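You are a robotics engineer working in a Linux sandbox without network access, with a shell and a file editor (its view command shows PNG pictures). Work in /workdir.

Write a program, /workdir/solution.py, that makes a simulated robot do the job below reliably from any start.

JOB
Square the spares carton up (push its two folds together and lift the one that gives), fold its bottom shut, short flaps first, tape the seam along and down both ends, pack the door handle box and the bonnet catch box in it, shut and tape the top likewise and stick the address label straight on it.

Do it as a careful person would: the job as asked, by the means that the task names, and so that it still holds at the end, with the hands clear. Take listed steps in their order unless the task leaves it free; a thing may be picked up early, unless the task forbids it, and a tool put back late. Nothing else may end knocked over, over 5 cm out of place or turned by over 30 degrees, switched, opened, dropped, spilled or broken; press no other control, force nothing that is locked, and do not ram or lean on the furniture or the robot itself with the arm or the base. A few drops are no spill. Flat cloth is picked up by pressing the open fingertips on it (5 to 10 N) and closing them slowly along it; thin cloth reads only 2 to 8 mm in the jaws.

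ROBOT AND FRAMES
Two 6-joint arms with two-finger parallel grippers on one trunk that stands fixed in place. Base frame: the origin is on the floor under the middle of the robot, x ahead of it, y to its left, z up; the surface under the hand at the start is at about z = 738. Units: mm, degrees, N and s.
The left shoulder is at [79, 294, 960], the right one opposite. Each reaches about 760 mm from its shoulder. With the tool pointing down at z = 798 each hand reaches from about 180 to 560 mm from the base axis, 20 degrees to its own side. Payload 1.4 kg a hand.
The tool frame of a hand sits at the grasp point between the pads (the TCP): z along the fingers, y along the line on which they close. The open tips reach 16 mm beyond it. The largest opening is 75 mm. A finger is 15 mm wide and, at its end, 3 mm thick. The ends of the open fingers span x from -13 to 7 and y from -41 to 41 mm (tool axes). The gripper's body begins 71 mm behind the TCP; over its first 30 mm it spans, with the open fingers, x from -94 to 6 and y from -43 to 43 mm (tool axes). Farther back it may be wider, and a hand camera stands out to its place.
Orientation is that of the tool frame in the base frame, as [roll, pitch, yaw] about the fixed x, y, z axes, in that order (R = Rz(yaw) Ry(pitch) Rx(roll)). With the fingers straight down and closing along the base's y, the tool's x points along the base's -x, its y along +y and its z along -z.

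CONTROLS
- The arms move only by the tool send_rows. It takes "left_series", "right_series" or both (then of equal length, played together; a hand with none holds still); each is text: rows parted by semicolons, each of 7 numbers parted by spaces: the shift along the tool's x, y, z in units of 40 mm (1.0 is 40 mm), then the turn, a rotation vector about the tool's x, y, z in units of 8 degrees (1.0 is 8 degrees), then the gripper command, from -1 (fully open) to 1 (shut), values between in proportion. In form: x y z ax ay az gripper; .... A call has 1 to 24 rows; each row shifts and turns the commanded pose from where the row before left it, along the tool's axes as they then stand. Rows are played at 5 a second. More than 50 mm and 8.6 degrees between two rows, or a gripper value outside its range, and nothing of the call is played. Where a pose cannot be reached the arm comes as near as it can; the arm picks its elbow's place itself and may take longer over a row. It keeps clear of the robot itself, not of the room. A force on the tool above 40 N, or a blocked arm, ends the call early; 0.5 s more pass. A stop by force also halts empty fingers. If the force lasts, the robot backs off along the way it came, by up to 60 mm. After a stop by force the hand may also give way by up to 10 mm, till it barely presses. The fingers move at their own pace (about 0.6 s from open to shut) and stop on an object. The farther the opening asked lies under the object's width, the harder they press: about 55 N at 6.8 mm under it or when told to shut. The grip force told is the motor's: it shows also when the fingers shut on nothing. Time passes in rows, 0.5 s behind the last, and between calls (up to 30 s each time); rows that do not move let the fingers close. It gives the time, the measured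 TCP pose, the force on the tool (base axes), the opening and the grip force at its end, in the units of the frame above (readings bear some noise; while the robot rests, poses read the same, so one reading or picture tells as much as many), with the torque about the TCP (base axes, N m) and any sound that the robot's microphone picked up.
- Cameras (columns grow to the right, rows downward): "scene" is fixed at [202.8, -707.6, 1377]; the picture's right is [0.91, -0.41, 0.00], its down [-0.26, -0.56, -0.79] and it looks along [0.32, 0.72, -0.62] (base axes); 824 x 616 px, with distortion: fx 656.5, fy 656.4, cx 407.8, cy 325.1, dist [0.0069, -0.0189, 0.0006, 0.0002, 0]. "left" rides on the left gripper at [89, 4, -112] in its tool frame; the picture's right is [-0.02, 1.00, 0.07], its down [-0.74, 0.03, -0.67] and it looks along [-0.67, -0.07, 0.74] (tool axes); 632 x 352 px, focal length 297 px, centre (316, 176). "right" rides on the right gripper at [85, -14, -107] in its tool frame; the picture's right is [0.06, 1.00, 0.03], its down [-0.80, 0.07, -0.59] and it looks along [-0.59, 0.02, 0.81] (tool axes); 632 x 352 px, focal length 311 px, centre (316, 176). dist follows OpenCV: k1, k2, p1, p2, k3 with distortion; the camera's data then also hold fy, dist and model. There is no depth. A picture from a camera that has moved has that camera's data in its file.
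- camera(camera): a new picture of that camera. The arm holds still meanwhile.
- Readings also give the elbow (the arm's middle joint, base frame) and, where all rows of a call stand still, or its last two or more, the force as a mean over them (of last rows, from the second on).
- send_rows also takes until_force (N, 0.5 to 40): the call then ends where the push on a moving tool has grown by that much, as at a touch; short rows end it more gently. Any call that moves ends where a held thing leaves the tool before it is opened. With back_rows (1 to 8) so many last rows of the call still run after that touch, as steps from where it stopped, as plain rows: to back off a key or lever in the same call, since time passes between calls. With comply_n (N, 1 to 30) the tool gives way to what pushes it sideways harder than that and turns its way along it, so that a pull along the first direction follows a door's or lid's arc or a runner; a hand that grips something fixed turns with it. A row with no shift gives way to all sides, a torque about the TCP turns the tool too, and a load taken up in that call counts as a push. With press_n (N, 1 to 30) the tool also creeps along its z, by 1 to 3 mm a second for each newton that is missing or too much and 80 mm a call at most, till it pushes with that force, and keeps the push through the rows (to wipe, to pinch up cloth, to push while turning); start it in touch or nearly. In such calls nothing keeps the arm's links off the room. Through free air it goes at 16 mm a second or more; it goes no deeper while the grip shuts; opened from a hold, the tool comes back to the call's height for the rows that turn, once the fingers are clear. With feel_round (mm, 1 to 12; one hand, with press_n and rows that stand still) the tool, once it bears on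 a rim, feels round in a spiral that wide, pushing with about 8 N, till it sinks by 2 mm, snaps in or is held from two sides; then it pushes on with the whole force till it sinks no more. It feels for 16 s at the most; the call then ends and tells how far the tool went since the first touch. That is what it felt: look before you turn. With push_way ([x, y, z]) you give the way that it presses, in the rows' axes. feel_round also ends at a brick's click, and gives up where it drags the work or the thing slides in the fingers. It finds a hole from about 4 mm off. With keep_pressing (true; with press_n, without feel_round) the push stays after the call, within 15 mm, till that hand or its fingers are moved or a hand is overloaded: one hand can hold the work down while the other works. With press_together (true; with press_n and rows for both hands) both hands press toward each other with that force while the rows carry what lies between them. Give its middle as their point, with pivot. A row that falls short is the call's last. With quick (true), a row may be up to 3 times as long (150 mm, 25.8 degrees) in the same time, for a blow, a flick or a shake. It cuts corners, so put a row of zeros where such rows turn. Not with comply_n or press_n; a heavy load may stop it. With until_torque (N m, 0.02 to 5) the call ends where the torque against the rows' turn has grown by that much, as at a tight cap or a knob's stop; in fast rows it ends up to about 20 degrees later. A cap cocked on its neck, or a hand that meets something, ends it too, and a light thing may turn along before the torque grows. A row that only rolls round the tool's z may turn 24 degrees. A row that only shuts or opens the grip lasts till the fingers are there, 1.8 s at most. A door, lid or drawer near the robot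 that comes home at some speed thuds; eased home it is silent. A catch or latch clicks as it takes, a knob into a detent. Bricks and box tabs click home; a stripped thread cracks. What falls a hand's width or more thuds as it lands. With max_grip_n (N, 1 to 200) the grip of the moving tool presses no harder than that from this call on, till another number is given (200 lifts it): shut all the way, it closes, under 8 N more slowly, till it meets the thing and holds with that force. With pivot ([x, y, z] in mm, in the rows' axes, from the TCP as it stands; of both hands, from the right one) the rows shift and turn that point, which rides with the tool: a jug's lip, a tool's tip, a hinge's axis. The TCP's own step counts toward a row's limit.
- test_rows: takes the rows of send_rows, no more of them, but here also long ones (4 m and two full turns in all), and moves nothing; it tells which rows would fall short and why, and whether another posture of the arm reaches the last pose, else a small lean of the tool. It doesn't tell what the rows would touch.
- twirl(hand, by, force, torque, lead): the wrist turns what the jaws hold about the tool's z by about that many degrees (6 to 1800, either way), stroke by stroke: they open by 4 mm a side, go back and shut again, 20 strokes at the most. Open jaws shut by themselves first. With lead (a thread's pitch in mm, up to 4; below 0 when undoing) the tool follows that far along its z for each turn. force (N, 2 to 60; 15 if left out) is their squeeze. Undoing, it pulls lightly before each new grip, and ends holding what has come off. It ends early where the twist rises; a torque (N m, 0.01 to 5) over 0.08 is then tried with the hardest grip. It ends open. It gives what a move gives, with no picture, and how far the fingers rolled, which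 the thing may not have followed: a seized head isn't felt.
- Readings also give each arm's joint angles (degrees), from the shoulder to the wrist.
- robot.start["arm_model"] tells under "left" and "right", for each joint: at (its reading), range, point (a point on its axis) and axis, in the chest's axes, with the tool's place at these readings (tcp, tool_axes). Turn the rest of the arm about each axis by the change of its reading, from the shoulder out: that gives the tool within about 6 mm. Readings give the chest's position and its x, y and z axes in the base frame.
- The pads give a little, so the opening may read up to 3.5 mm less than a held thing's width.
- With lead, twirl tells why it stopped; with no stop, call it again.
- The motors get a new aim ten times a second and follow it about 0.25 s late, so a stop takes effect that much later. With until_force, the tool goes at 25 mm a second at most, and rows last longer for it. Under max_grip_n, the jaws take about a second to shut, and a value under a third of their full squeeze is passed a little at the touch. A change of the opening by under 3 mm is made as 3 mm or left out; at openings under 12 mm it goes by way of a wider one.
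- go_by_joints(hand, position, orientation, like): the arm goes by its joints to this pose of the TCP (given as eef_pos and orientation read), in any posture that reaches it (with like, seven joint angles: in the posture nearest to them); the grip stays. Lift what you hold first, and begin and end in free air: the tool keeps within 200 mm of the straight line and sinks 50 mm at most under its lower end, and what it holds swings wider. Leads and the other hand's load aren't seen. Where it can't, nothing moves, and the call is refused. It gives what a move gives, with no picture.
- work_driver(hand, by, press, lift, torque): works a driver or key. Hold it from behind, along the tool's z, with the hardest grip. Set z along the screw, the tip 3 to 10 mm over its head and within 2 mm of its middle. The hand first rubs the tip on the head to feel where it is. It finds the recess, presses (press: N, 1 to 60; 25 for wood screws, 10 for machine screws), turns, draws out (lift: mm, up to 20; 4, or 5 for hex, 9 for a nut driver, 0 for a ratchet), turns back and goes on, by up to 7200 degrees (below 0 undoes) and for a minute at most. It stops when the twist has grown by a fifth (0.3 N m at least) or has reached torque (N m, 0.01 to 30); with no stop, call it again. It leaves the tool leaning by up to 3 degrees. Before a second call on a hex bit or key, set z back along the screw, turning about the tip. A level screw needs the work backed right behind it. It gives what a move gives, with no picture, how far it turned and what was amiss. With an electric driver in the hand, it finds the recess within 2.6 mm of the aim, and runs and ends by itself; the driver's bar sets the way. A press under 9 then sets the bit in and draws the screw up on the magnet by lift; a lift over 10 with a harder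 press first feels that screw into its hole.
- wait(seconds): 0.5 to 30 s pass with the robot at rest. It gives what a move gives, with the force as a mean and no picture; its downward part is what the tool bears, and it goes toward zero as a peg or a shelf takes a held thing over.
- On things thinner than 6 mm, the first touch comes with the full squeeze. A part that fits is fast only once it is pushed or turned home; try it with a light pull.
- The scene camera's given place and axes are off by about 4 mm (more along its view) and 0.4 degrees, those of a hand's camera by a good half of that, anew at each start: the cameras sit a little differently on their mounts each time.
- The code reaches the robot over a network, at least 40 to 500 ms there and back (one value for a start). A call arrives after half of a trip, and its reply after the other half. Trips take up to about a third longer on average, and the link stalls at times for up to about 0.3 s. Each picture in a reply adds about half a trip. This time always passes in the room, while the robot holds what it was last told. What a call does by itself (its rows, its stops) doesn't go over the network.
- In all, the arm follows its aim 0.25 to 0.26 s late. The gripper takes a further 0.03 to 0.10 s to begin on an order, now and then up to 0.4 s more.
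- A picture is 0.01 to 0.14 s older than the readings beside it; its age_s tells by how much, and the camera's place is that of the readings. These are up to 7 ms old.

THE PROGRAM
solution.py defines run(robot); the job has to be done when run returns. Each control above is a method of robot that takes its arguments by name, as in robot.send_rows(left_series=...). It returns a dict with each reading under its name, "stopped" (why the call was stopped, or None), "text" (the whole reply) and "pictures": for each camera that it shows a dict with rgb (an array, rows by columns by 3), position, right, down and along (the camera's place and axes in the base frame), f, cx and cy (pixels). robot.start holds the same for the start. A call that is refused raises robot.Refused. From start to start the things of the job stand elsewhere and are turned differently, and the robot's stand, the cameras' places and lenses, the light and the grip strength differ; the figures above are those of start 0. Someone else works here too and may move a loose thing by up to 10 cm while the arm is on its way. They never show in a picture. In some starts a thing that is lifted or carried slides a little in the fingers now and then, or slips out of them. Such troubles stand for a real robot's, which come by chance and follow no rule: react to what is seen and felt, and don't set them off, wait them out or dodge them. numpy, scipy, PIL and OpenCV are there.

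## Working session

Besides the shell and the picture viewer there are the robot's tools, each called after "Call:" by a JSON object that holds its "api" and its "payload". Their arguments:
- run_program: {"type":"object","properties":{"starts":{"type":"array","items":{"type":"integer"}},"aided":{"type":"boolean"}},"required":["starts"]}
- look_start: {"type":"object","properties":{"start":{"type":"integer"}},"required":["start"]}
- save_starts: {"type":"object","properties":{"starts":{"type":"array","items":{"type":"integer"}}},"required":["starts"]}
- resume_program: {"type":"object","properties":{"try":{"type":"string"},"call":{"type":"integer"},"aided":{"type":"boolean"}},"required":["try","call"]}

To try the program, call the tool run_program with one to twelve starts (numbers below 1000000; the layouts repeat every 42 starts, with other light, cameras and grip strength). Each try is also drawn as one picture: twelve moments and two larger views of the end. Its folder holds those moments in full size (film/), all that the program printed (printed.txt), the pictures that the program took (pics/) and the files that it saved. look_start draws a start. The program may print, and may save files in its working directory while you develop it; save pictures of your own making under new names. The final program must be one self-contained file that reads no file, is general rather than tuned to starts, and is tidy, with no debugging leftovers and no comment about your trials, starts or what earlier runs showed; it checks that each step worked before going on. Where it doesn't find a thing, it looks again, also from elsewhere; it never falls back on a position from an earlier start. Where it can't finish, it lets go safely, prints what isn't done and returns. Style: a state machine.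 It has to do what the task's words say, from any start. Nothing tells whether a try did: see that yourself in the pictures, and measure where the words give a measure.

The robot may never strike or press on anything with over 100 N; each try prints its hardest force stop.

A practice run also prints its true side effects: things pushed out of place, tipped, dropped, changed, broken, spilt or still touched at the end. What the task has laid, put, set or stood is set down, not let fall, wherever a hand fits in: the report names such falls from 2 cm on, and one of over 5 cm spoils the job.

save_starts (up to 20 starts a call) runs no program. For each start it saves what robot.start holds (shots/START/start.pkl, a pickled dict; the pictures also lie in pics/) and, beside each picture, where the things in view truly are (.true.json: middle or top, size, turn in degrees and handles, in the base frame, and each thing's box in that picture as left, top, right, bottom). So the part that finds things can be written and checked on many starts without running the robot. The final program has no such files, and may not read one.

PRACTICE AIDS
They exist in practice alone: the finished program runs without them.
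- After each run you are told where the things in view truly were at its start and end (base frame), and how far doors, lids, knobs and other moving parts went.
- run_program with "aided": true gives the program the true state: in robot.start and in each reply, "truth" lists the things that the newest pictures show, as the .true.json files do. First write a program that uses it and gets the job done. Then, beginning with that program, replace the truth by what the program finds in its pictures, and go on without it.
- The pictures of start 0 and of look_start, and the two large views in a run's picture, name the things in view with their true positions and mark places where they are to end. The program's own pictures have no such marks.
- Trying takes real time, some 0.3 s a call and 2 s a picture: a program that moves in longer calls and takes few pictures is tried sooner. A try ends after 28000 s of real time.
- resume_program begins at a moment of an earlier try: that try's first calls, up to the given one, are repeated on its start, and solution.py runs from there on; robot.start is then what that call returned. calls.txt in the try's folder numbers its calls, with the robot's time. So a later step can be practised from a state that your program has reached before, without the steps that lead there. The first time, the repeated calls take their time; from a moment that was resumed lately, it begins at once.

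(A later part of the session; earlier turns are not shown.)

```bash
cd /workdir && cat src/rig.py
```

```text
# ---------------------------------------------------------------- moving the arms
# A way is a list of stations. A station is a true tool pose, or such a pose and the force
# with which the tool is to push there; the soft joints are sent that much beyond the pose.

NO_PUSH = np.zeros(3)
TRUNK = [block(np.eye(4), (-200, -438, 0), (168, 438, 860)),
         block(np.eye(4), (-100, -50, 0), (10, 50, 2000))]


class Trouble(Exception):
    """A step cannot go on as planned."""


class NoRoom(Trouble):
    """A move was not begun, because it is out of reach or something is in its way."""


def other_hand(hand):
    return HANDS[hand == "left"]


def with_push(station):
    return station if isinstance(station, tuple) else (station, NO_PUSH)


def poses_of(way):
    return np.array([with_push(station)[0] for station in way])


class Arm:
    """One arm: where it is read, where it truly aims, and what it holds."""

    def __init__(self, hand, reply):
        self.hand = hand
        self.offsets = np.zeros(6)          # true joint angles less the read ones
        self.read_joints, self.push = np.zeros(6), NO_PUSH
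        self.take(None)
        self.read(reply)
        self.opening = self.width
        self.rest_here()

    def read(self, reply):
        turn = Rotation.from_euler("xyz", reply[self.hand + "_orientation"], degrees=True)
        self.reading = pose(reply[self.hand + "_eef_pos"], turn.as_matrix())
        q = joints_for(self.hand, self.reading)[0]
        q += droop(self.hand, q, self.load(q, self.push))
        q[0] = np.clip(self.read_joints[0], q[0] - PLAY[0], q[0] + PLAY[0])
        self.read_joints = q
        self.width = reply[self.hand + "_width"]

    def rest_here(self):
        self.command, self.joints = self.reading, self.read_joints + self.offsets
        self.push, self.trim = NO_PUSH, np.zeros(6)

    def take(self, thing, grip=None):
        """Notes what the hand holds, by which grip, and from which point it then pushes."""
        self.thing, self.grip, self.held, self.point = thing, grip, (), TIP
        if thing:
            balls = thing.balls()
            self.held = np.c_[apply(inv(grip), balls[:, :3]), balls[:, 3]]
            self.point = apply(inv(grip), thing.point)

    @property
    def aim(self):
        return link_frames(self.hand, self.joints)[-1]

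    @property
    def place(self):
        return link_frames(self.hand, self.read_joints + self.offsets)[-1]

    @property
    def busy(self):
        return len(self.held) > 0 or self.push.any()

    @property
    def holds(self):
        return bool(self.thing) and abs(self.width + 1 - self.thing.girth) < 7

    @property
    def lag(self):
        """From where the point that pushes is, to where it should be."""
        return apply(self.aim, self.point) - apply(self.place, self.point)

    def balls(self):
        return shunned(arm_balls(self.hand, self.joints, self.width, self.held))

    def sweeps(self, way):
        """The balls of the arm at all stations of a way."""
        q = self.solve(poses_of(way))[0]
        centres, radii = shunned(arm_balls(self.hand, q, self.width, self.held))
        return centres.reshape(-1, 3), np.tile(radii, len(way))

    def solve(self, poses):
        q, margin = joints_for(self.hand, poses)
        read = q - self.offsets
        return q, np.minimum(margin, np.minimum(read - JOINT_LOW, JOINT_HIGH - read).min(-1))

    def takes(self, postures, poses):
        """Whether the arm takes just these postures for their poses, with room to spare."""
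        q, margin = self.solve(poses)
        return (np.abs(q - postures).max(-1) < 1) & (margin > 6)

    def load(self, q, push):
        """The motors' torque for a push and for the weight of what is held."""
        tool = link_frames(self.hand, q)[-1]
        torque = jacobian(self.hand, q, apply(tool, self.point))[:, :3] @ push
        if self.thing:
            balance = apply(tool @ inv(self.grip), self.thing.balance)
            torque += jacobian(self.hand, q, balance)[:, 2] * self.thing.weight
        return torque

    def command_for(self, q, push):
        load = self.load(q, push)
        q = q - self.offsets - droop(self.hand, q, load) + self.trim + np.degrees(load / STIFFNESS)
        return link_frames(self.hand, np.clip(q, JOINT_LOW + 0.3, JOINT_HIGH - 0.3))[-1]


class Rig:
    """Plans and plays the moves of both arms."""

    def __init__(self, robot):
        self.robot = robot
        self.arms = {hand: Arm(hand, robot.start) for hand in HANDS}
        self.sounds = ""

    def note(self, reply):
        for arm in self.arms.values():
            arm.read(reply)
        self.sounds += str(reply.get("heard") or "")
        return reply

    def wait(self, seconds):
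        self.note(self.robot.wait(seconds=seconds))

    def play(self, rows, **options):
        """Plays rows of (joint angles, push, command) for one hand or both."""
        for first in range(0, len(next(iter(rows.values()))), 24):
            series = {}
            for hand in rows:
                arm, lines = self.arms[hand], []
                for arm.joints, arm.push, command in rows[hand][first:first + 24]:
                    step, arm.command = inv(arm.command) @ command, command
                    grip = np.clip(1 - arm.opening / 37.5, -1, 1)
                    numbers = [*step[:3, 3] / 40, *to_rotvec(step[:3, :3]) / 8, grip]
                    lines.append(" ".join(f"{n:.5f}" for n in numbers))
                series[hand + "_series"] = "; ".join(lines)
            reply = self.note(self.robot.send_rows(**series, **options))
            lost = [h for h in rows if reply["stopped"] or f"{h} hand out of reach" in reply["text"]]
            for hand in lost:
                self.arms[hand].rest_here()
            if lost:
                raise Trouble(reply["stopped"] or "a pose was out of reach")

    def rows_along(self, legs, step, turn):
        """Cuts legs into rows; a leg gives, for each hand, joint angles and push at t in 0..1."""
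        rows = {hand: [] for hand in legs[0]}
        last = {hand: self.arms[hand].command for hand in rows}
        loaded = {hand: self.arms[hand].command_for(*at(0)) for hand, at in legs[0].items()}
        for left in range(round(max(apart(last[hand], loaded[hand])[1] for hand in rows) / 4), 0, -1):
            for hand, at in legs[0].items():
                last[hand] = blend(last[hand], loaded[hand], 1 / left)
                rows[hand].append((*at(0), last[hand]))
        for leg in legs:
            count = 1
            for hand, at in leg.items():
                point = pose(self.arms[hand].point)
                far, turned = apart(*[self.arms[hand].command_for(*at(t)) @ point for t in (0, 1)])
                count = max(count, math.ceil(max(far / step, turned / turn)))
            while True:
                new = {hand: [(*s, self.arms[hand].command_for(*s))
                              for s in map(at, np.linspace(0, 1, count + 1)[1:])]
                       for hand, at in leg.items()}
                steps = [apart(a, b) for hand in new for a, b in
                         itertools.pairwise([last[hand]] + [row[2] for row in new[hand]])]
                if np.all(np.max(steps, 0) < (48, 8.4)):
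                    break
                count += 1 + count // 3
                if count > 300:
                    raise Trouble("the arm cannot follow that way")
            for hand in rows:
                rows[hand] += new[hand]
                last[hand] = new[hand][-1][2]
        return rows

    def follow(self, step=20, turn=6, **ways):
        """Takes the hands straight from station to station, in step with each other."""
        def line(arm, a, b):
            point = pose(arm.point)

            def at(t):
                q, margin = arm.solve(blend(a[0] @ point, b[0] @ point, t) @ inv(point))
                if margin < -4:
                    raise NoRoom(f"the {arm.hand} hand cannot reach that pose")
                return q, a[1] + t * (b[1] - a[1])
            return at

        legs = [{} for _ in range(max(map(len, ways.values())))]
        for hand, way in ways.items():
            arm = self.arms[hand]
            way = [(arm.aim, arm.push)] + [with_push(s) for s in way + way[-1:] * len(legs)]
            for leg, (a, b) in zip(legs, itertools.pairwise(way)):
                leg[hand] = line(arm, a, b)
        self.play(self.rows_along(legs, step, turn))

    def go(self, step=20, turn=6, **stations):
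        self.follow(step, turn, **{hand: [station] for hand, station in stations.items()})

    def jaws(self, squeeze=200, **openings):
        rows = {}
        for hand, opening in openings.items():
            arm = self.arms[hand]
            arm.opening = opening
            rows[hand] = [(arm.joints, arm.push, arm.command)]
        self.play(rows, max_grip_n=squeeze)

    def settle(self, hand):
        """Takes out, in free air, what friction leaves between aim and place."""
        arm = self.arms[hand]
        arm.trim = arm.trim + np.clip(arm.joints - arm.read_joints - arm.offsets, -2, 2)
        self.go(**{hand: arm.aim})

    def track(self, hand, way):
        """Rolls along a surface, and takes out at each station how far the hand has strayed."""
        arm = self.arms[hand]
        for T, push in way:
            self.go(8, 4, **{hand: (T, push)})
            normal = push / max(np.linalg.norm(push), 0.5)
            given = normal * (arm.lag @ normal)
            if np.linalg.norm(arm.lag - given) > 45:
                raise Trouble(f"the {hand} hand has strayed from its way")
            strayed = arm.solve(shifted(T, -given))[0] - arm.read_joints - arm.offsets
            arm.trim = arm.trim + 0.7 * np.clip(strayed, -2.5, 2.5)

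    def realign(self, hand):
        """Makes the robot's commanded pose agree with the one that is kept here."""
        arm = self.arms[hand]
        turn = Rotation.from_matrix(arm.command[:3, :3]).as_euler("xyz", degrees=True)
        with suppress(self.robot.Refused):
            self.note(self.robot.go_by_joints(hand=hand, position=arm.command[:3, 3].tolist(),
                                              orientation=turn.tolist()))

    def steer(self, stations, squeeze):
        """Brings what both hands squeeze along a direction on to its place against friction."""
        lead = {hand: np.zeros(3) for hand in stations}
        for _ in range(2):
            miss = {hand: (self.arms[hand].lag - lead[hand]) * (1, 1, 0) for hand in stations}
            common = sum(miss.values()) @ squeeze / 2
            for hand in stations:
                lead[hand] += 0.7 * (miss[hand] + (common - miss[hand] @ squeeze) * squeeze)
            self.go(8, **{hand: (shifted(T, lead[hand]), push) for hand, (T, push) in stations.items()})

    def bend(self, hand, stroke, inward):
        """One hand bends a flap along a stroke, and the other holds against it. Early in the
        stroke, both push harder till they have come as near to each other as they should."""
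        def push_to(stations, extra=0):
            self.follow(6, 5, **{hand: [(T, push + extra * inward) for T, push in stations],
                                 holder.hand: [(hold, -(push @ inward + extra) * inward) for _, push in stations]})

        pusher, holder = self.arms[hand], self.arms[other_hand(hand)]
        hold, more = holder.aim, 0
        push_to(stroke[:1])
        for station in stroke[1:4]:
            for _ in range(4):
                push_to([station], more)
                lag = (pusher.lag - holder.lag) @ inward
                more += np.clip(0.08 * (lag + 2), -1.5, 1.5)
                if lag < 5:
                    break
            if lag > 15:
                raise Trouble("a flap does not give")
        push_to(stroke[4:])

    def clearance(self, hand, q, blocks, opening, held, other, touching=False):
        """The least gap of each posture; with touching, the fingertips are left out."""
        balls = arm_balls(hand, q, opening, held)
        gaps = gaps_to_blocks(balls, blocks + TRUNK)
        upper, lower = [(balls[0][..., part, :], balls[1][part])
                        for part in (slice(0, 4), slice(11, None))]
        gap = np.minimum(gaps[..., 1:-4 if touching else None].min(-1),
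                         gap_between(upper, lower) - 10)
        return gap if other is None else np.minimum(gap, gap_between(shunned(balls), other) - 15)

    def rate(self, hand, poses, blocks, opening=0, held=(), other=None):
        """For each row of poses, the least room that it leaves, in mm or in degrees of a joint."""
        q, room = self.arms[hand].solve(poses)
        room = room.min(-1)
        near = room > -5
        if near.any():
            gap = self.clearance(hand, q[near], blocks, opening, held, other, touching=True)
            room[near] = np.minimum(room[near], gap.min(-1))
        return room

    def choose(self, hand, make, options, blocks, cost=lambda *option: 0, ample=10, **carried):
        """Of all combinations of options, the one for which make gives the best way."""
        options = list(itertools.product(*options))
        room = self.rate(hand, np.array([poses_of(make(*o)) for o in options]), blocks, **carried)
        merit = 4 * np.minimum(room, ample) + 20 * np.minimum(room, 2) - [cost(*o) for o in options]
        if room[merit.argmax()] < -3:
            raise NoRoom(f"the {hand} hand has no room for that")
        return options[merit.argmax()]

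    def swing(self, hand, postures):
        """Takes an arm straight by its joints through some postures."""
        def line(a, b):
            return {hand: lambda t: (a + t * (b - a), NO_PUSH)}

        arm = self.arms[hand]
        arm.trim = np.zeros(6)
        legs = [line(a, b) for a, b in itertools.pairwise([arm.joints, *postures])]
        self.play(self.rows_along(legs, *((25, 6) if arm.thing else (40, 8))))

    def travel(self, hand, goal, blocks, berth=12):
        """Takes a hand through free air, by way of up to two other postures."""
        arm, other = self.arms[hand], self.arms[other_hand(hand)].balls()
        start, (end, margin) = arm.joints, arm.solve(with_push(goal)[0])
        if margin < -3 or gap_between(arm.sweeps([goal]), other) < 5:
            raise NoRoom(f"the {hand} hand cannot reach that pose")

        def gap(q):
            return self.clearance(hand, q, blocks, max(arm.width, arm.opening), arm.held, other)

        def free(a, b):
            t = np.linspace(0, 1, 4 + int(np.abs(b - a).max() / 2.5))
            gaps = gap(a + t[:, None] * (b - a))
            ends = np.minimum(gaps[0] - 2 + 40 * t, gaps[-1] + 38 - 40 * t)
            return np.all(gaps >= np.minimum(berth, ends))

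        if free(start, end):
            return self.swing(hand, [end])
        random = np.random.default_rng(0)
        vias = (start + (end - start) * np.clip(random.uniform(-0.5, 1.5, (1500, 1)), 0, 1)
                + random.normal(size=(1500, 6)) * random.uniform(4, 35, (1500, 1)))
        vias = np.clip(vias, JOINT_LOW + 14, JOINT_HIGH - 14)
        vias = vias[arm.takes(vias, link_frames(hand, vias)[-1]) & (gap(vias) > 1.6 * berth)]
        vias = vias[np.argsort(sum(np.linalg.norm(vias - q, axis=1) for q in (start, end)))]
        firsts, lasts = [], []
        for via in vias[:400]:
            out, back = free(start, via), free(via, end)
            if out and back:
                return self.swing(hand, [via, end])
            firsts += [via] if out else []
            lasts += [via] if back else []
        for a, b in itertools.product(firsts[:40], lasts[:40]):
            if free(a, b):
                return self.swing(hand, [a, b, end])
        if berth > 3:
            return self.travel(hand, goal, blocks, 3)
        raise NoRoom(f"the {hand} hand finds no free way")
```

```bash
cd /workdir && sed -n 1,470p src/job.py
```

```text
# ---------------------------------------------------------------- looking and handling

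HOME = {"left": vec(-50, -5, 95, 80, 0, 0), "right": vec(36, -18, 108, 80, 0, 0)}
REST = {"left": vec(-35, -38, 108, 85, 0, 0), "right": vec(-5, -38, 108, 85, 0, 0)}
FOLDED = vec(0, -55, 112, 85, 0, 0)
UNSEEN_ROOM = [block(np.eye(4), (0, -1500, 0), (1500, 1500, 855)),
               block(level(158, 321, 0, -38), (0, 0, 0), (1500, 900, 2500)),
               block(np.eye(4), (520, -1500, 0), (1500, 1500, 1040)),
               block(np.eye(4), (290, -1500, 0), (1500, -400, 1040))]
SURVEY = {"left": [(330, 170), (560, 100), (420, -130)],
          "right": [(300, 250), (560, 100), (420, -130), (450, -560), (190, -520)]}
# Where the carton best stands (x, y, yaws) for each piece of work, and the ground that it then takes.
STANDS = {"short": (378, -70, (-83, -77, -89)), "long": (385, -70, (-41, -48, -34)),
          "tape": (412, -100, (-43,)), "turn": (400, -85, (-55, -63, -47))}
GROUND = dict.fromkeys(STANDS, ((-122, -92, 0), (122, 92, 100))) | {"turn": ((-118, -170, 0), (118, 135, 100))}


def spread_out(postures, count):
    """Picks postures that differ most, in the order of a short round trip."""
    scaled = postures / postures.std(0)
    distance = np.linalg.norm(scaled[:, None] - scaled, axis=-1)
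    picked = [0]
    while len(picked) < count:
        picked.append(distance[picked].min(0).argmax())
    trip = [picked.pop()]
    while picked:
        trip.append(min(picked, key=lambda i: np.linalg.norm(postures[i] - postures[trip[-1]])))
        picked.remove(trip[-1])
    return postures[trip]


def room_for(points, frames, blocks):
    """For each frame, how far the points, given in that frame, stay from the blocks."""
    return gaps_to_blocks((apply(frames, points), 0), blocks).min(-1)


def effort(start, goals):
    """A measure, in mm, of the way from a pose on the bench to each of some others."""
    turn = np.degrees(np.arccos(np.clip(goals[..., :3, 0] @ start[:3, 0], -1, 1)))
    return np.linalg.norm(goals[..., :3, 3] - start[:3, 3], axis=-1) + 2 * turn


def first_good(choices, merit, enough):
    """The first choice whose merit is enough, or else the best one."""
    merits = []
    for choice in choices:
        merits.append(merit(choice))
        if merits[-1] >= enough:
            break
    return choices[np.argmax(merits)]


def nearer_hand(thing):
    return min(HANDS, key=lambda hand: np.linalg.norm(BASE[hand] - thing.middle))


def from_above(frames, grips):
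    """For each frame and grip, the poses over the grip and at it."""
    at = frames[..., None, :, :] @ grips
    return np.stack([pose(65 * Z) @ at, at], -3)


class Worker:
    """Knows where the things are, and handles them."""

    def __init__(self, robot):
        self.rig = Rig(robot)
        self.eyes, self.arms = Eyes(self.rig), self.rig.arms
        self.carton, self.gun, self.feeder = Carton(), Gun(), Feeder()
        self.boxes = [SmallBox("door handle box", "red", 128.0, (.346, .276)),
                      SmallBox("bonnet catch box", "blue", 84.0, (.611, .447))]
        self.bench = self.leaflet = None
        self.waiting, self.packed, self.stands = list(self.boxes), [], {}

    def things(self, *but):
        """The things that stand on the bench."""
        away = [*but, *self.packed, *[arm.thing for arm in self.arms.values()]]
        return [thing for thing in (self.carton, self.gun, self.feeder, self.leaflet, *self.boxes)
                if thing not in away]

    def blocks(self, *but):
        return [part for thing in self.things(*but) for part in thing.blocks()]

    def room(self, *but):
        return self.bench.blocks() + self.blocks(*but) if self.leaflet else UNSEEN_ROOM

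    def rest(self, hand):
        self.rig.travel(hand, link_frames(hand, REST[hand])[-1], self.room())

    def travel(self, hand, goal):
        """If the hand finds no free way, first the other hand and then this one go to rest."""
        for mover in (other_hand(hand), hand):
            with suppress(NoRoom):
                return self.rig.travel(hand, goal, self.room())
            if not self.arms[mover].busy:
                with suppress(NoRoom):
                    self.rest(mover)
        return self.rig.travel(hand, goal, self.room())

    def plan(self, hand, make, options, but=(), **demands):
        """The best of a hand's ways; the things named in but may be touched."""
        return make(*self.rig.choose(hand, make, options, self.room(*but), **demands))

    def best_room(self, hand, make, options, blocks, opening=0, other=None):
        """The most room that any of a hand's ways has."""
        ways = np.array([poses_of(make(*option)) for option in itertools.product(*options)])
        return self.rig.rate(hand, ways, blocks, opening, other=other).max()

    def plan_both(self, make, options, cost, thing=None, hands=HANDS):
        """The best ways of the hands at the carton or another thing."""
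        ways, other = {}, None
        for hand in hands:
            ways[hand] = self.plan(hand, partial(make, hand), options, [thing or self.carton],
                                   cost=partial(cost, hand), other=other)
            other = shunned(arm_balls(hand, joints_for(hand, poses_of(ways[hand]))[0], 0))
        return ways

    def begin(self, ways, **openings):
        self.rig.jaws(**dict.fromkeys(ways, 0) | openings)
        for hand in set(HANDS) - set(ways):
            if not self.arms[hand].busy:
                self.rest(hand)
        for hand, way in ways.items():
            self.travel(hand, way[0])
        for hand, way in ways.items():
            if apart(self.arms[hand].aim, poses_of(way)[0])[0] > 1:
                self.rig.travel(hand, way[0], self.room())

    def along(self, ways, first, last, step=8):
        self.rig.follow(step, 5, **{hand: way[first:last] for hand, way in ways.items()})

    def look_over(self, thing, hands, attempt=0):
        views = []
        for hand in hands:
            toward = unit((BASE[hand] - thing.middle) * (1, 1, 0))
            place = (thing.middle + Z * (330 + 25 * attempt)
                     + rot(Z, 55 * attempt * (-1) ** attempt) @ toward * thing.stand_off)
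            place[0] = max(place[0], 200)
            try:
                views += self.eyes.look_at(hand, thing.middle, place, self.room(),
                                           thing.frame[:3, 0] * (thing is self.gun))
            except NoRoom:
                continue
        return views + (self.eyes.look("scene") if thing is self.carton or attempt else [])

    def find_in(self, views, thing, reach=170):
        alike = [other for other in self.things(thing)
                 if other is self.gun or other is self.feeder and not isinstance(thing, Carton)]
        return thing.follow([view.without(alike) for view in views], self.bench, reach,
                            self.bench.beyond() + [part for other in alike for part in other.blocks()])

    def locate(self, thing, hands=HANDS):
        """Looks where a thing is now; if it is not seen, it looks again from elsewhere."""
        for attempt, reach in enumerate((170, 250, 500, 700)):
            views = self.look_over(thing, hands, attempt)
            if views and self.find_in(views, thing, reach):
                return views
        raise Trouble(f"the {thing.name} was not found")

    def locate_either_way(self):
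        """Looks for the carton when it is not known whether it lies or stands."""
        views = self.look_over(self.carton, HANDS)
        guesses = [copy.copy(self.carton), copy.copy(self.carton)]
        guesses[1].lying = not self.carton.lying or self.carton.skew < 20
        found = [guess for guess in guesses if self.find_in(views, guess, 250)]
        if not found:
            return self.locate(self.carton)
        vars(self.carton).update(vars(max(found, key=lambda guess: guess.support(views)[0])))
        return views

    def pick(self, hand, thing, grip, views):
        """Takes a thing that the views have just shown, after a last look from above it."""
        rig, seen_at = self.rig, thing.frame
        self.begin({hand: [shifted(seen_at @ grip, 65 * Z)]}, **{hand: min(thing.girth + 26, 75)})
        rig.settle(hand)
        last = self.eyes.look(hand)
        if not self.find_in(last, thing) or effort(seen_at, thing.frame) > 25:
            raise Trouble(f"the {thing.name} is no longer where it was")
        self.find_in(views + last, thing)
        rig.go(10, **{hand: thing.frame @ grip})
        rig.settle(hand)
        for _ in range(2):
            rig.jaws(thing.squeeze, **{hand: 0})
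        self.arms[hand].take(thing, grip)
        if self.arms[hand].holds:
            rig.go(8, **{hand: shifted(thing.frame @ grip, 60 * Z)})
        if not self.arms[hand].holds:
            raise Trouble(f"the {thing.name} is not in the jaws as it should be")

    def put_down(self, hand, goal):
        rig, arm = self.rig, self.arms[hand]
        thing, at = arm.thing, goal @ arm.grip
        if arm.aim[2, 3] > at[2, 3] + 30:
            self.travel(hand, shifted(at, 60 * Z))
        rig.go(10, **{hand: shifted(at, 15 * Z)})
        rig.settle(hand)
        rig.go(5, **{hand: (at, -Z * thing.weight)})
        thing.put(goal)
        arm.take(None)
        arm.push = NO_PUSH
        rig.jaws(**{hand: min(thing.girth + 20, 75)})
        rig.go(12, **{hand: shifted(at, 65 * Z)})

    def grip_room(self, hand, thing, frames, grips):
        """The room that each grip has on the thing in each frame."""
        return self.rig.rate(hand, from_above(frames, grips), self.room(thing), min(thing.girth + 26, 75))

    def carry(self, thing, hands, grips, goals, views):
        """Carries a thing to the first of the goals that a hand can take it to."""
        choices = []
        for hand in hands if len(goals) else ():
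            here = self.grip_room(hand, thing, thing.frame, grips)
            usable = grips[here > min(6, max(here.max() - 1, -1))]
            if len(usable):
                rooms = np.minimum(self.grip_room(hand, thing, np.array(goals), usable), 10)
                choices += [(first, hand, usable[rooms[first].argmax()])
                            for first in np.flatnonzero(rooms.max(1) > 2)[:1]]
        if choices:
            first, hand, grip = min(choices)
            self.pick(hand, thing, grip, views)
            return self.put_down(hand, goals[first])
        raise NoRoom(f"no hand can carry the {thing.name} to a free place")

    def drag(self, thing, tracks, press):
        """Draws a thing by fingertips that press on it, each along its track."""
        ways = self.plan_both(lambda hand, *option: dragging_way(hand, tracks[hand], press, *option),
                              DRAGGING, lambda hand, pitch, roll: abs(pitch - 10) / 4 + abs(roll) / 9,
                              thing, tracks)
        self.begin(ways)
        self.along(ways, 1, -2)
        self.rig.steer({hand: way[-3] for hand, way in ways.items()}, NO_PUSH)
        self.along(ways, -2, None)

    def draw_nearer(self, box, grips):
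        """Draws a box by a fingertip on its top to where it can be gripped."""
        span = range(-240, 241, 20)
        goals = self.bench.places(box.x + vec(*span), box.y + vec(*span), [box.yaw])
        goals = goals[(room_for(box.outline(), goals, self.bench.beyond()) > 10) & (effort(box.frame, goals) > 30)]
        gripped = np.max([self.grip_room(hand, box, goals, grips).max(1) for hand in HANDS], 0) > 14
        for goal in sorted(goals[gripped], key=partial(effort, box.frame)):
            gaps = room_for(box.outline(), np.linspace(box.frame, goal, 12), self.blocks(box))
            behind = np.sign(apply(inv(goal), box.middle)[1])
            ends = [apply(frame, box.size * (0, 0.25 * behind, 1.05)) for frame in (box.frame, goal)]
            for hand in HANDS if gaps.min() >= min(8, gaps[0] - 2) else ():
                with suppress(NoRoom):
                    self.drag(box, {hand: ends}, 6)
                    return box.put(goal)
        raise NoRoom(f"the {box.name} is out of reach")

    def park(self, box, zones, packer):
        """Puts a box outside some zones, if it can be where the hand that is to pack it can take it."""
        with_fingers = patch(-box.size / 2 - 20 * Y, box.size / 2 + 20 * Y)
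        grips = box_grips(box, (0, 15, 30, 45))
        goals = self.bench.places(range(200, 720, 20), range(-200, 420, 20), range(0, 360, 20))
        goals = goals[room_for(box.outline(), goals, zones + self.bench.beyond()) > 8]
        goals = goals[room_for(with_fingers, goals, self.blocks(box)) > 8]
        handy = self.grip_room(packer, box, goals, box_grips(box)).max(1) > 12
        for _ in range(4):
            views = self.locate(box, [nearer_hand(box)])
            with suppress(NoRoom):
                return self.carry(box, HANDS, grips, goals[np.argsort(effort(box.frame, goals) - 1000 * handy)], views)
            self.draw_nearer(box, grips)
        raise Trouble(f"the {box.name} could not be moved")

    def gun_sweep(self, top, grip):
        """The balls of the right arm and the gun on their way down the carton's near end."""
        arm = copy.copy(self.arms["right"])
        arm.take(self.gun, grip)
        return arm.sweeps(taping_way(top, grip, TAPE_DOWN[::4] + TAPE_CUT + TAPE_LEAVE))

    def stand_for(self, work, movable=()):
        """Where the carton is to stand for some work; it keeps to the right of things yet to be moved."""
        def room(frame):
            blocks = self.room(self.carton, *movable)
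            inside = apply(inv(self.bench.frame), frame[:3, 3])[0] - 88
            least = 9 + min(inside, room_for(patch(*GROUND[work]), frame, self.blocks(self.carton, *movable)))
            for carton in (Carton.standing(frame, 0), Carton.standing(frame, 90)):
                if least > -5:
                    least = min(least, *[self.best_room(*move, blocks) for move in moves_of(work, carton)])
                if least > -5 and work == "tape":
                    least = min(least, self.best_room("left", partial(steadying_way, carton.top), PRESSING,
                                                      blocks, 0, self.gun_sweep(carton.top, TAPING_GRIP)))
            return least

        x, y, yaws = STANDS[work]
        liked = self.bench.at(x, y - 60 * bool(movable), yaws[0])
        frames = sorted(self.bench.places(range(x - 15, x + 61, 15), range(y - 120, y + 21, 20), yaws),
                        key=partial(effort, liked))
        if apart(liked, self.carton.frame)[0] < 45 and min(yaws) - 3 < self.carton.yaw < max(yaws) + 3:
            frames.insert(0, self.carton.frame)
        return first_good(frames, room, 9)

    def room_to_slide(self, goal):
        return min(self.best_room(hand, partial(sliding_way, self.carton, goal, hand), SLIDING,
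                                  self.room(self.carton)) for hand in HANDS)

    def slide(self, goal):
        """Slides the standing carton between the fingertips, and looks where it has got to."""
        carton = self.carton
        for _ in range(4):
            if effort(carton.frame, goal) < 20:
                return
            stop = first_good([blend(carton.frame, goal, part) for part in (1, .5, .3)], self.room_to_slide, 5)
            ways = self.plan_both(partial(sliding_way, carton, stop), SLIDING,
                                  lambda hand, side, tilt, lean: abs(abs(lean) - 25) / 3 + 9 * (tilt < 30))
            self.begin(ways)
            self.along(ways, 1, 4)
            self.rig.steer({hand: way[3] for hand, way in ways.items()}, stop[:3, 0])
            carton.put(stop)
            self.along(ways, 4, None)
            self.locate(carton)
        if effort(carton.frame, goal) > 35:
            raise Trouble("the carton does not slide where it should")

    def crease(self):
        """Folds the long flaps in, one after the other."""
        def make(hand, *option):
            flap = carton.hinge(sides[hand]), getattr(carton, sides[hand])
            return [station for folder in HANDS for station in creasing_way(*flap, hand != folder, *option)]

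        carton, sides = self.carton, {"left": "back", "right": "front"}
        ways = self.plan_both(make, CREASING, lambda hand, side, lean: 0.6 * abs(lean))
        self.begin(ways)
        for (hand, side), first in zip(sides.items(), (0, len(ways["left"]) // 2)):
            self.along(ways, first, first + 2)
            self.rig.bend(hand, ways[hand][first + 1:first + 8], -carton.hinge(side)[:3, 1])
            self.rig.wait(10)
            setattr(carton, side, 50.0)
            self.along(ways, first + 8, first + 11, 12)

    def ready_places(self, zones=()):
        """Places, clear of the work and of some zones, where the gun can be taken up for taping."""
        zones = [*zones, *[block(frame, (-200, -170, 0), (200, 135, 100)) for frame in self.stands.values()]]
        goals = self.bench.places(range(180, 520, 20), range(-800, -340, 20), range(-45, 100, 5))
        goals = goals[room_for(patch((-100, -50), (130, 50)), goals, self.bench.beyond()) > 0]
        goals = goals[room_for(self.gun.outline(), goals, zones + self.blocks(self.gun)) > 12]
        goals = goals[self.grip_room("right", self.gun, goals, TAPING_GRIP[None])[:, 0] > 14]
        return sorted(goals, key=partial(effort, self.gun.frame))[:100]

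    def back_off(self):
        """Eases all pushes, draws the hands clear and sets down what they still hold."""
        rig = self.rig
        for hand, arm in self.arms.items():
            if arm.thing and not arm.holds:
                below = arm.place @ inv(arm.grip)
                arm.thing.put(self.bench.at(*below[:2, 3], heading(below[:3, 0])))
                arm.take(None)
            with suppress(Trouble):
                rig.swing(hand, [arm.read_joints + arm.offsets])
                if not arm.thing and arm.width > arm.opening + 1:
                    rig.jaws(**{hand: min(arm.width + 15, 75)})
            ways = np.array([[shifted(arm.aim, 70 * unit(up * Z - back * arm.aim[:3, 2]))]
                             for up, back in ((0, 1), (1, 1), (1, 0))])
            room = rig.rate(hand, ways, self.room(), arm.width, arm.held,
                            self.arms[other_hand(hand)].balls())
            with suppress(Trouble):
                rig.go(10, **{hand: ways[room.argmax(), 0]})
            rig.realign(hand)
        for hand, arm in self.arms.items():
            if arm.thing:
                self.put_down(hand, arm.thing.frame)


def box_grips(box, pitches=(6, 0, 12)):
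    return np.array([box_grip(box, side, pitch) for pitch in pitches for side in EITHER])


# ---------------------------------------------------------------- the job

STEPS = ("square the carton", "fold the bottom", "tape the bottom", "pack the door handle box",
         "pack the bonnet catch box", "fold the top", "tape the top", "stick the label on straight",
         "put the tape gun back")
GO_BACK = {"stand_up": "fold_short", "tape": "check_tape", "check_tape": "take_gun", "check_pack": "pack",
           "arrange": "pack", "peel": "make_way", "label": "check_label", "check_label": "make_way"}


class Job(Worker):
    """The state machine: each state does a step, checks it, and names the next state."""

    def __init__(self, robot):
        super().__init__(robot)
        self.views, self.features = [], []
        self.gun_place = self.label_hold = None
        self.visits, self.done, self.failed = Counter(), set(), None

    @property
    def end(self):
        return "top" if self.packed else "bottom"

    def come_home(self):
        for hand, arm in self.arms.items():
            drawn_in = FOLDED if hand == "left" and arm.joints[0] > 0 else HOME[hand]
            arm.opening = 0
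            self.rig.swing(hand, [np.r_[yaw, drawn_in[1:]] for yaw in (arm.joints[0], HOME[hand][0])]
                           + [HOME[hand]])
        return "survey"

    def look_around(self):
        """Takes pictures of the bench from many postures of each arm."""
        def keep(views):
            self.views += views
            self.features += [features_of(view) for view in views]

        rig, eyes, random = self.rig, self.eyes, self.eyes.random
        keep(eyes.look(*CAMERAS))
        for hand in HANDS[::-1]:
            marked = [vec(500, -200, 820)]
            for view, (rays, _) in zip(self.views, self.features):
                rays = rays @ view.place[:3, :3].T
                marked += list(view.place[:3, 3] + rays * (820 - view.place[2, 3]) / rays[:, 2:])
            middle = np.median([p for p in marked if 250 < p[0] < 950 and -750 < p[1] < 300], 0)
            middle = 0.7 * middle + 0.3 * vec(400, -80, 740)
            places = random.uniform((50, -500, 980), (500, 300, 1280), (15000, 3))
            places = places[np.abs(np.linalg.norm(places - middle, axis=1) - 510) < 210]
            targets = middle + random.uniform(-70, 70, places.shape)
            for q in spread_out(eyes.viewpoints(hand, targets, places, UNSEEN_ROOM)[0], 18):
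                with suppress(NoRoom):
                    rig.travel(hand, link_frames(hand, q)[-1], UNSEEN_ROOM)
                    keep(eyes.look(hand))
            for x, y in SURVEY[hand]:
                target = vec(x, y, 760)
                place = target + 370 * Z + 150 * unit(BASE[hand] - target) * (x > 200)
                with suppress(NoRoom):
                    keep(eyes.look_at(hand, target, place, UNSEEN_ROOM))
            rig.travel(hand, link_frames(hand, HOME[hand])[-1], UNSEEN_ROOM)

    def survey(self):
        """Calibrates the arms and finds the bench and all that is on it."""
        def find(thing, views, **steps):
            thing.search(views, 700, taken)
            if self.bench:
                thing.put(self.bench.at(thing.x, thing.y, thing.yaw))
            thing.refine(thing.clearest(views, 16), x=7, y=7, yaw=4, **steps)
            if thing.likeness(thing.clearest(views, 3)) < thing.sure:
                raise Trouble(f"the {thing.name} was not found")

        self.look_around()
        spots = self.eyes.calibrate(self.views, self.features)
        views, taken, self.bench = self.views[-47:], [], None
        find(self.carton, views, z=6)
        self.bench = Bench(views, self.carton.z)
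        taken += self.bench.beyond()
        for thing in (self.gun, self.feeder):
            find(thing, views, z=6)
            taken += thing.blocks()
        self.bench.level_with([self.carton, self.gun, self.feeder])
        views = [view.without([self.gun, self.feeder]) for view in views]
        for box in self.boxes:
            find(box, views, length=8)
        self.leaflet, self.gun_place = Leaflet(spots, self.bench), self.gun.frame
        self.views, self.features = [], []
        return "lay_out"

    def squares_at(self, frame, margin, movable):
        """Whether the flat carton can be squared and stood up from a pose."""
        carton, room = copy.copy(self.carton), self.room(self.carton, *movable)
        carton.put(frame)
        tube = copy.copy(carton)
        tube.open_to(85)
        steps = [(hand, partial(squaring_way, carton, hand), SQUARING) for hand in HANDS]
        steps.append(("left", partial(standing_way, tube, self.stands["short"]), STANDING))
        return room_for(patch((-205, -60), (205, 60)), frame, self.bench.beyond()) > 10 and all(
            self.best_room(*step, room, 20) > margin for step in steps)

    def path_to_square(self, movable, margin):
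        """The poses by which the flat carton comes to where it can be squared, if there are any."""
        start, fixed = self.carton.frame, self.blocks(self.carton, *movable)
        if self.squares_at(start, max(margin - 9, 0), movable):
```

```bash
cd /workdir && sed -n 470,917p src/job.py
```

```text
        if self.squares_at(start, max(margin - 9, 0), movable):
            return [start]
        goals = self.bench.places(range(380, 500, 20), range(-330, -50, 30), range(-110, -79, 10))
        for goal, bow in itertools.product(sorted(goals, key=partial(effort, start)), (0, 40, 80)):
            aside = -bow * self.bench.frame[:3, 0]
            path = [shifted(blend(start, goal, t), aside * min(1, 5 * t, 5 - 5 * t))
                    for t in np.linspace(0, 1, 16)]
            gaps = room_for(patch((-182, -127), (182, 127)), np.array(path), fixed)
            if gaps.min() >= min(10, gaps[0] - 3) and self.squares_at(goal, margin, movable):
                return path
        return None

    def lay_out(self):
        """Clears the work place and draws the flat carton to where both hands reach."""
        carton = self.carton
        self.stands = self.stands or {work: self.stand_for(work, [*self.boxes, self.gun]) for work in STANDS}
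        for margin, movable in itertools.product((18, 10, 4), (self.boxes, [*self.boxes, self.gun])):
            if path := self.path_to_square(movable, margin):
                zones = [block(frame, (-182, -127, 0), (182, 127, 100)) for frame in path[1:]]
                with suppress(NoRoom):
                    if self.gun in movable:
                        places = self.ready_places(zones + [block(path[-1], (0, -100, 0), (305, 100, 100))])
                        self.carry(self.gun, ["right"], GUN_GRIPS, places, self.locate(self.gun, ["right"]))
                    break
        else:
            raise Trouble("there is no room to square the carton")
        zones += [block(path[-1], (-240, -30, 0), (240, 30, 100))]
        zones += [block(frame, *GROUND[work]) for work, frame in self.stands.items()]
        for box in sorted(self.boxes, key=lambda box: box.x):
            if room_for(box.outline(), box.frame, zones) < 0:
                self.park(box, zones, "left")
        self.locate(carton)
        if effort(path[0], carton.frame) > 20:
            return "lay_out"
        if len(path) == 1:
            return "square"
        path = [frame for frame in path if apart(frame, path[0])[1] < 55]
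        spread = rot(Z, -heading(path[len(path) // 2][:3, 0])) @ Y * 95
        self.drag(carton, {hand: [apply(frame, 13 * Z - OUTWARD[hand] * spread) for frame in path]
                           for hand in HANDS}, 4)
        carton.put(path[-1])
        self.locate(carton)
        return "lay_out"

    def square(self):
        """Pushes the folds together, lifts the one that gives and folds it well past square."""
        carton = self.carton
        ways = self.plan_both(
            partial(squaring_way, carton), SQUARING, lambda hand, side, tilt, twist:
            abs(tilt - (48 if hand == "left" else 39)) + abs(twist + 15 * OUTWARD[hand]) / 5)
        self.begin(ways, right=10)
        self.along(ways, 1, 2, 6)
        self.along(ways, 2, 5, 3)
        self.along(ways, 5, 10)
        tips = [apply(arm.place, TIP) for arm in self.arms.values()]
        if carton.skew < 20 and not 312 < math.dist(*tips) < 348:
            self.rig.follow(8, 5, **{hand: [way[5][0], way[0]] for hand, way in ways.items()})
            raise Trouble("the fold did not give")
        self.along(ways, 10, OVERFOLDED)
        self.rig.wait(10)
        self.along(ways, OVERFOLDED, None, 10)
        carton.open_to(85.0)
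        self.locate(carton)
        if carton.skew < 72:
            raise Trouble("the carton did not stay square")
        self.done.add("square the carton")
        return "stand_up"

    def stand_up(self):
        """Stands the lying carton up, with the end that faces the robot uppermost."""
        carton, rig, goal = self.carton, self.rig, self.stand_for("short")
        ways = {"left": self.plan("left", partial(standing_way, carton, goal), STANDING, [carton],
                                  cost=lambda side, lean, turn: (abs(lean + 35) + turn) / 3, opening=40)}
        self.begin(ways, left=60)
        self.along(ways, 1, 2, 12)
        self.arms["left"].opening = 20
        self.along(ways, 2, 3)
        rig.jaws(left=0)
        if not 1 < self.arms["left"].width < 9:
            raise Trouble("the flap is not in the jaws")
        self.along(ways, 3, -2, 12)
        carton.lying = False
        carton.put(goal)
        rig.jaws(left=60)
        self.along(ways, -2, None, 12)
        self.locate_either_way()
        if carton.lying:
            raise Trouble("the carton does not stand")
        return "pack" if carton.lower else "fold_short"

    def fold_short(self):
        """Holds the tube square by its short flaps, and folds them in so far that they stay down."""
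        carton, rig = self.carton, self.rig
        self.slide(self.stand_for("short"))
        carton.skew = 90.0
        rests = {hand: getattr(carton, hand) for hand in HANDS}
        gripping = [hand for hand in HANDS if rests[hand] <= UPRIGHT]
        first, second = sorted(HANDS, key=lambda hand: max(rests[hand], UPRIGHT))
        ways = self.plan_both(partial(folding_way, carton), FOLDING,
                              lambda hand, side, tilt, lean: tilt + abs(lean) / 3)
        self.begin(ways, **{hand: 60 if hand in gripping else FOLDING_OPENING for hand in HANDS})
        self.along(ways, 1, 3)
        rig.jaws(**{hand: 0 if hand in gripping else FOLDING_OPENING for hand in HANDS})
        for hand, end, between in ((first, 10, ways[first][13:]), (second, 8, ways[first][17:13:-1])):
            rig.jaws(**{hand: FOLDING_OPENING})
            rig.bend(hand, ways[hand][3:end], -carton.hinge(hand)[:3, 1])
            rig.follow(12, **{first: between})
        self.along(ways, 7, 12)
        rig.wait(14)
        self.along(ways, 12, 16, 10)
        carton.left = carton.right = 85.0
        self.locate(carton)
        if min(carton.left, carton.right) < 66:
            raise Trouble("the short flaps do not stay down")
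        return "fold_long"

    def fold_long(self):
        """Folds the long flaps in over the short ones."""
        carton, rig = self.carton, self.rig
        self.slide(self.stand_for("long"))
        if max(carton.back, carton.front) < 28 and min(carton.left, carton.right) < 58:
            return "fold_short"
        if carton.back < 28:
            hinge = carton.hinge("back")
            ways = {"left": self.plan("left", partial(tucking_way, hinge), TUCKING, [carton]),
                    "right": self.plan("right", partial(pinning_way, hinge), PINNING, [carton])}
            self.begin(ways, left=40, right=75)
            self.along(ways, 1, 2, 12)
            rig.jaws(left=0)
            rig.go(8, right=ways["right"][2])
            rig.follow(8, 4, left=ways["left"][2:5])
            rig.wait(10)
            rig.go(left=ways["left"][5])
            rig.jaws(left=40)
            rig.go(12, left=ways["left"][6], right=ways["right"][0])
            carton.back = 35.0
            self.locate(carton)
        self.crease()
        self.locate(carton)
        if min(carton.back, carton.front) < 42:
            raise Trouble("the long flaps do not stay down")
        self.done.add(f"fold the {self.end}")
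        return "take_gun"

    def take_gun(self):
        """Places the carton for taping and takes the gun up, which may have to be turned first."""
        gun, grips = self.gun, TAPING_GRIP[None]
        self.slide(self.stand_for("tape"))
        if min(self.carton.back, self.carton.front) < 33:
            return "fold_long"
        views = self.locate(gun, ["right"])
        if self.grip_room("right", gun, gun.frame, grips) > 4:
            self.pick("right", gun, TAPING_GRIP, views)
            return "tape"
        self.carry(gun, ["right"], GUN_GRIPS, self.ready_places(), views)
        return "take_gun"

    def sight_roller(self):
        """Looks how the gun now sits in the jaws."""
        arm = self.arms["right"]
        held, arm.held = HeldGun(arm.place, arm.grip), ()
        seen = held.sight(*self.eyes.look("left"))
        arm.take(self.gun, held.grip if seen else arm.grip)
        if not seen or abs(held.slid) > 25 or abs(held.swung) > 9:
            raise Trouble("the tape gun has shifted in the jaws")

    def tape(self):
        """Holds the flaps shut and tapes up the far end, along the seam and down the near end."""
        carton, rig, gun_hand = self.carton, self.rig, self.arms["right"]

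        def stations(path):
            return taping_way(carton.top, gun_hand.grip, path)

        self.locate(carton, ["left"])
        shut = {"left": self.plan("left", partial(shutting_way, carton.top), SHUTTING, [carton], opening=70)}
        self.begin(shut, left=70)
        rig.go(12, right=shifted(gun_hand.aim, 40 * Z))
        self.travel("right", stations(TAPE_APPROACH)[0])
        rig.settle("right")
        self.sight_roller()
        press = {"left": self.plan("left", partial(steadying_way, carton.top), PRESSING, [carton], ample=30,
                                   cost=lambda bearing, tilt, roll: tilt / 3,
                                   other=self.gun_sweep(carton.top, gun_hand.grip))}
        self.along(shut, 1, 5)
        if self.arms["left"].lag[2] < -20:
            raise Trouble("the flaps do not shut")
        ajar, carton.back, carton.front = carton.back, 90.0, 90.0
        rig.track("right", stations(TAPE_APPROACH[1:]))
        rig.sounds = ""
        rig.track("right", stations(TAPE_UP))
        if "rip" not in rig.sounds:
            carton.back = carton.front = ajar
            raise Trouble("the tape did not take")
        self.along(shut, 5, None, 12)
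        self.rest("left")
        rig.track("right", stations(TAPE_ALONG))
        self.begin(press)
        self.along(press, 1, None)
        rig.track("right", stations(TAPE_DOWN + TAPE_CUT))
        rig.follow(10, 4, right=stations(TAPE_LEAVE))
        rig.follow(12, left=press["left"][::-1])
        with suppress(NoRoom):
            self.rest("left")
        self.put_down("right", self.gun.frame)
        return "check_tape"

    def check_tape(self):
        """Looks at the seam and at both ends; where tape is missing, it is taped again."""
        carton = self.carton
        self.rig.jaws(left=75, right=75)
        views = self.locate(carton)
        if carton.back + carton.front < 144:
            return "take_gun"
        for aside, (hand, end) in itertools.product((-100, -40, -160), OUTWARD.items()):
            if np.isnan(carton.tape_contrast(views)[1 + end]).any():
                target, place = apply(carton.top, [(109 * end, 0, -40), (295 * end, aside, 115)])
                with suppress(NoRoom):
                    views += self.eyes.look_at(hand, target, place, self.room())
        bare = max(np.count_nonzero(contrast < 0.07) for contrast in carton.tape_contrast(views))
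        if bare < 2:
            self.done.add(f"tape the {self.end}")
        elif self.visits["check_tape", len(self.packed)] < 4:
            raise Trouble("the tape does not cover the seam")
        return "make_way" if self.packed else "turn"

    def turn(self):
        """Turns the carton over on to its taped bottom."""
        carton = self.carton
        self.slide(self.stand_for("turn"))
        ways = self.plan_both(partial(turning_way, carton), CLAMPING,
                              lambda hand, side, tilt, lean: abs(abs(lean) - 30) / 2)
        self.begin(ways)
        self.along(ways, 1, 8)
        self.along(ways, 8, None)
        carton.put(carton.frame @ pose(30 * Y))
        return "check_turn"

    def check_turn(self):
        """Looks which way up the carton has come down."""
        carton = self.carton
        seam = apply(carton.frame, [[(x, 0, 181) for x in range(-80, 81, 10)]])
        carton.set_flaps(upper=0.0, lower=90)
        views = self.locate_either_way()
        if carton.lying:
            return "stand_up"
        if sum(view.sample(view.shows("tape"), seam).sum() for view in views) < 0:
            return "pack"
        carton.set_flaps(upper=90.0, lower=0)
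        self.locate(carton)
        return "turn"

    def free_stands(self, xs, ys, yaws):
        """Those of some places to which the carton can be slid, the nearest first."""
        carton, frames = self.carton, self.bench.places(xs, ys, yaws)
        frames = frames[(room_for(patch((-120, -90), (120, 90)), frames, self.blocks(carton)) > 0)
                        & (room_for(patch((-85, -55), (85, 55)), frames, self.bench.beyond()) > 0)]
        return [frame for frame in sorted(frames, key=partial(effort, carton.frame))
                if self.room_to_slide(frame) > 7]

    @contextmanager
    def carton_at(self, frame):
        """For planning, takes the carton to stand elsewhere."""
        true_frame = self.carton.frame
        self.carton.put(frame)
        yield
        self.carton.put(true_frame)

    def room_to_pack(self, frame, hand):
        """The room that a hand has to take the next box and pack it, with the carton in a frame."""
        box = self.waiting[0]
        with self.carton_at(frame):
            room = self.grip_room(hand, box, box.frame, box_grips(box)).max()
            if room < 2:
                return room
            return min(room, self.best_room(hand, partial(packing_way, self.carton, box, not self.packed), PACKING,
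                                            self.room(self.carton), box.girth) - 5)

    def arrange(self):
        """Slides the carton to where a hand can pack the next box, or else moves the box too."""
        carton = self.carton
        frames = self.free_stands(range(350, 441, 30), range(-230, 11, 40), (-50, -75)) + [carton.frame]
        choice = first_good(list(itertools.product(frames, HANDS)), lambda choice: self.room_to_pack(*choice), 10)
        if self.room_to_pack(*choice) > 5 and effort(carton.frame, choice[0]) > 20:
            self.slide(choice[0])
            return "pack"
        self.slide(min(frames, key=lambda frame: max(frame[1, 3], -215)))
        try:
            self.park(self.waiting[0], [block(carton.frame, (-160, -90, 0), (160, 90, 100))], "right")
        except NoRoom:
            self.waiting.reverse()
        return "pack"

    def pack(self):
        """Puts the next box into the carton."""
        carton, rig, box = self.carton, self.rig, self.waiting[0]
        views, grips = self.locate(box, [nearer_hand(box)]), box_grips(box)
        if carton.contains(box):
            return "check_pack"
        hand = max(HANDS, key=partial(self.room_to_pack, carton.frame))
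        if self.room_to_pack(carton.frame, hand) < 2:
            return "arrange"
        way = self.plan(hand, partial(packing_way, carton, box, not self.packed), PACKING, [carton], opening=box.girth,
                        cost=lambda end, pitch, lean: (pitch + abs(lean)) / 3)
        self.pick(hand, box, first_good(grips, lambda grip: self.grip_room(hand, box, box.frame, grip[None])[0], 7), views)
        self.travel(hand, way[0])
        rig.settle(hand)
        rig.follow(10, 5, **{hand: way[1:-1] + [(way[-1], -3.5 * Z)]})
        box.put(way[-1] @ inv(self.arms[hand].grip))
        self.arms[hand].take(None)
        self.arms[hand].push = -2 * Z
        rig.jaws(**{hand: self.arms[hand].width + 10})
        rig.follow(12, 5, **{hand: way[::-1]})
        return "check_pack"

    def check_pack(self):
        """Looks whether the box lies in the carton."""
        carton, box = self.carton, self.waiting[0]
        carton.sure = 0.45
        if not any(self.find_in([view], box) and carton.contains(box) for view in self.locate(carton)[:-1]):
            raise Trouble(f"the {box.name} is not seen in the carton")
        self.packed.append(self.waiting.pop(0))
        self.done.add(f"pack the {box.name}")
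        return "pack" if self.waiting else "fold_short"

    def label_way(self, side, pitch, slant):
        return (peeling_way(self.feeder, label_grip(side, pitch, slant))
                + labelling_way(self.carton.top, side, slant))

    def make_way(self):
        """Slides the carton to where it lets the left hand come at the label nearly level."""
        def merit(frame):
            with self.carton_at(frame):
                return self.best_room("left", self.label_way, (EITHER, (14, 22), PEELING[2]), self.room())

        self.locate(self.feeder, ["left"])
        frames = self.free_stands((380, 410, 440), range(-230, -100, 40), (-75, -58, -41))
        self.feeder.loaded = False
        self.slide(first_good([self.carton.frame, *frames], merit, 7))
        return "peel"

    def peel(self):
        """Peels the label off the feeder."""
        rig, arm = self.rig, self.arms["left"]
        rig.jaws(left=0)
        self.rest("right")
        self.locate(self.feeder, ["left"])
        empty = arm.width
        self.label_hold = rig.choose("left", self.label_way, PEELING, self.room(), ample=7,
                                     cost=lambda side, pitch, slant: pitch + abs(slant) / 3)
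        way = self.label_way(*self.label_hold)
        self.begin({"left": way}, left=32)
        rig.go(8, left=way[1])
        rig.settle("left")
        rig.follow(4, left=way[2:4])
        rig.jaws(left=0)
        rig.follow(6, left=way[4:8])
        if arm.width < empty + 0.1:
            raise Trouble("the label is not in the jaws")
        arm.held = [(0, 0, 16, 5), (0, 0, 60, 45), (0, 0, 100, 45)]
        return "label"

    def label(self):
        """Lays the label along the seam and presses it on."""
        carton, rig, arm = self.carton, self.rig, self.arms["left"]
        way = self.label_way(*self.label_hold)
        self.travel("left", way[8])
        arm.held = arm.held[:1]
        rig.settle("left")
        rig.follow(5, left=way[9:11])
        for along in (40, 0, -45):
            dab = {"right": self.plan("right", partial(pressing_way, carton.top, (along, 35), 8),
                                      PRESSING, [carton], other=arm.balls(), ample=20)}
            self.begin(dab)
            self.along(dab, 1, None)
            if along > 0:
                rig.jaws(left=10)
                arm.take(None)
                rig.go(5, left=way[11])
                self.rest("left")
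            rig.follow(12, right=dab["right"][::-1])
        return "check_label"

    def check_label(self):
        """Looks whether the label lies straight on its flap."""
        label = Label()
        self.rest("right")
        views = self.locate(self.carton)
        label.put(self.carton.top @ pose(36 * Y))
        aim = label.frame
        label.fit(views)
        if label.likeness(views) < 0.4 or apart(aim, label.frame)[0] > 35:
            raise Trouble("the label is not on the carton")
        if apart(aim, label.frame)[1] < 10:
            self.done.add("stick the label on straight")
        return "clear"

    def clear(self):
        """Puts the gun back as it was found and takes the hands away."""
        views = self.locate(self.gun, ["right"])
        if effort(self.gun_place, self.gun.frame) > 40:
            places = [blend(self.gun_place, self.gun.frame, part) for part in (0, 0.1, 0.2)]
            self.carry(self.gun, ["right"], GUN_GRIPS, places, views)
            return "clear"
        self.done.add("put the tape gun back")
        for hand in HANDS:
            self.rest(hand)
        return None

    def recover(self):
        """Gets clear after a trouble, and finds from the carton's state where to go on."""
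        self.back_off()
        if not self.leaflet:
            return "survey"
        if self.failed in ("turn", "check_turn"):
            return "check_turn"
        self.locate_either_way()
        if self.carton.lying:
            return "lay_out" if self.carton.skew < 20 else "square" if self.carton.skew < 72 else "stand_up"
        if self.failed == "stand_up" and self.carton.lower:
            return "pack"
        return "label" if self.arms["left"].busy else GO_BACK.get(self.failed, self.failed)

    def give_up(self):
        for move in (self.back_off, *[partial(self.rest, hand) for hand in HANDS]):
            with suppress(Trouble, self.rig.robot.Refused):
                move()

    def run(self):
        state = "come_home"
        while state:
            self.visits[state, len(self.packed)] += 1
            if self.visits[state, len(self.packed)] > (12 if state == "recover" else 7):
                state = "give_up"
            try:
                state = self.step(state)
            except (Trouble, self.rig.robot.Refused) as trouble:
                print(f"{state}: {trouble}")
                self.failed = self.failed if state == "recover" else state
                state = "recover"
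        undone = [step for step in STEPS if step not in self.done]
        print("Not done: " + "; ".join(undone) if undone else "The carton is packed, taped and labelled.")

    def step(self, state):
        return getattr(self, state)()


def run(robot):
    Job(robot).run()
```

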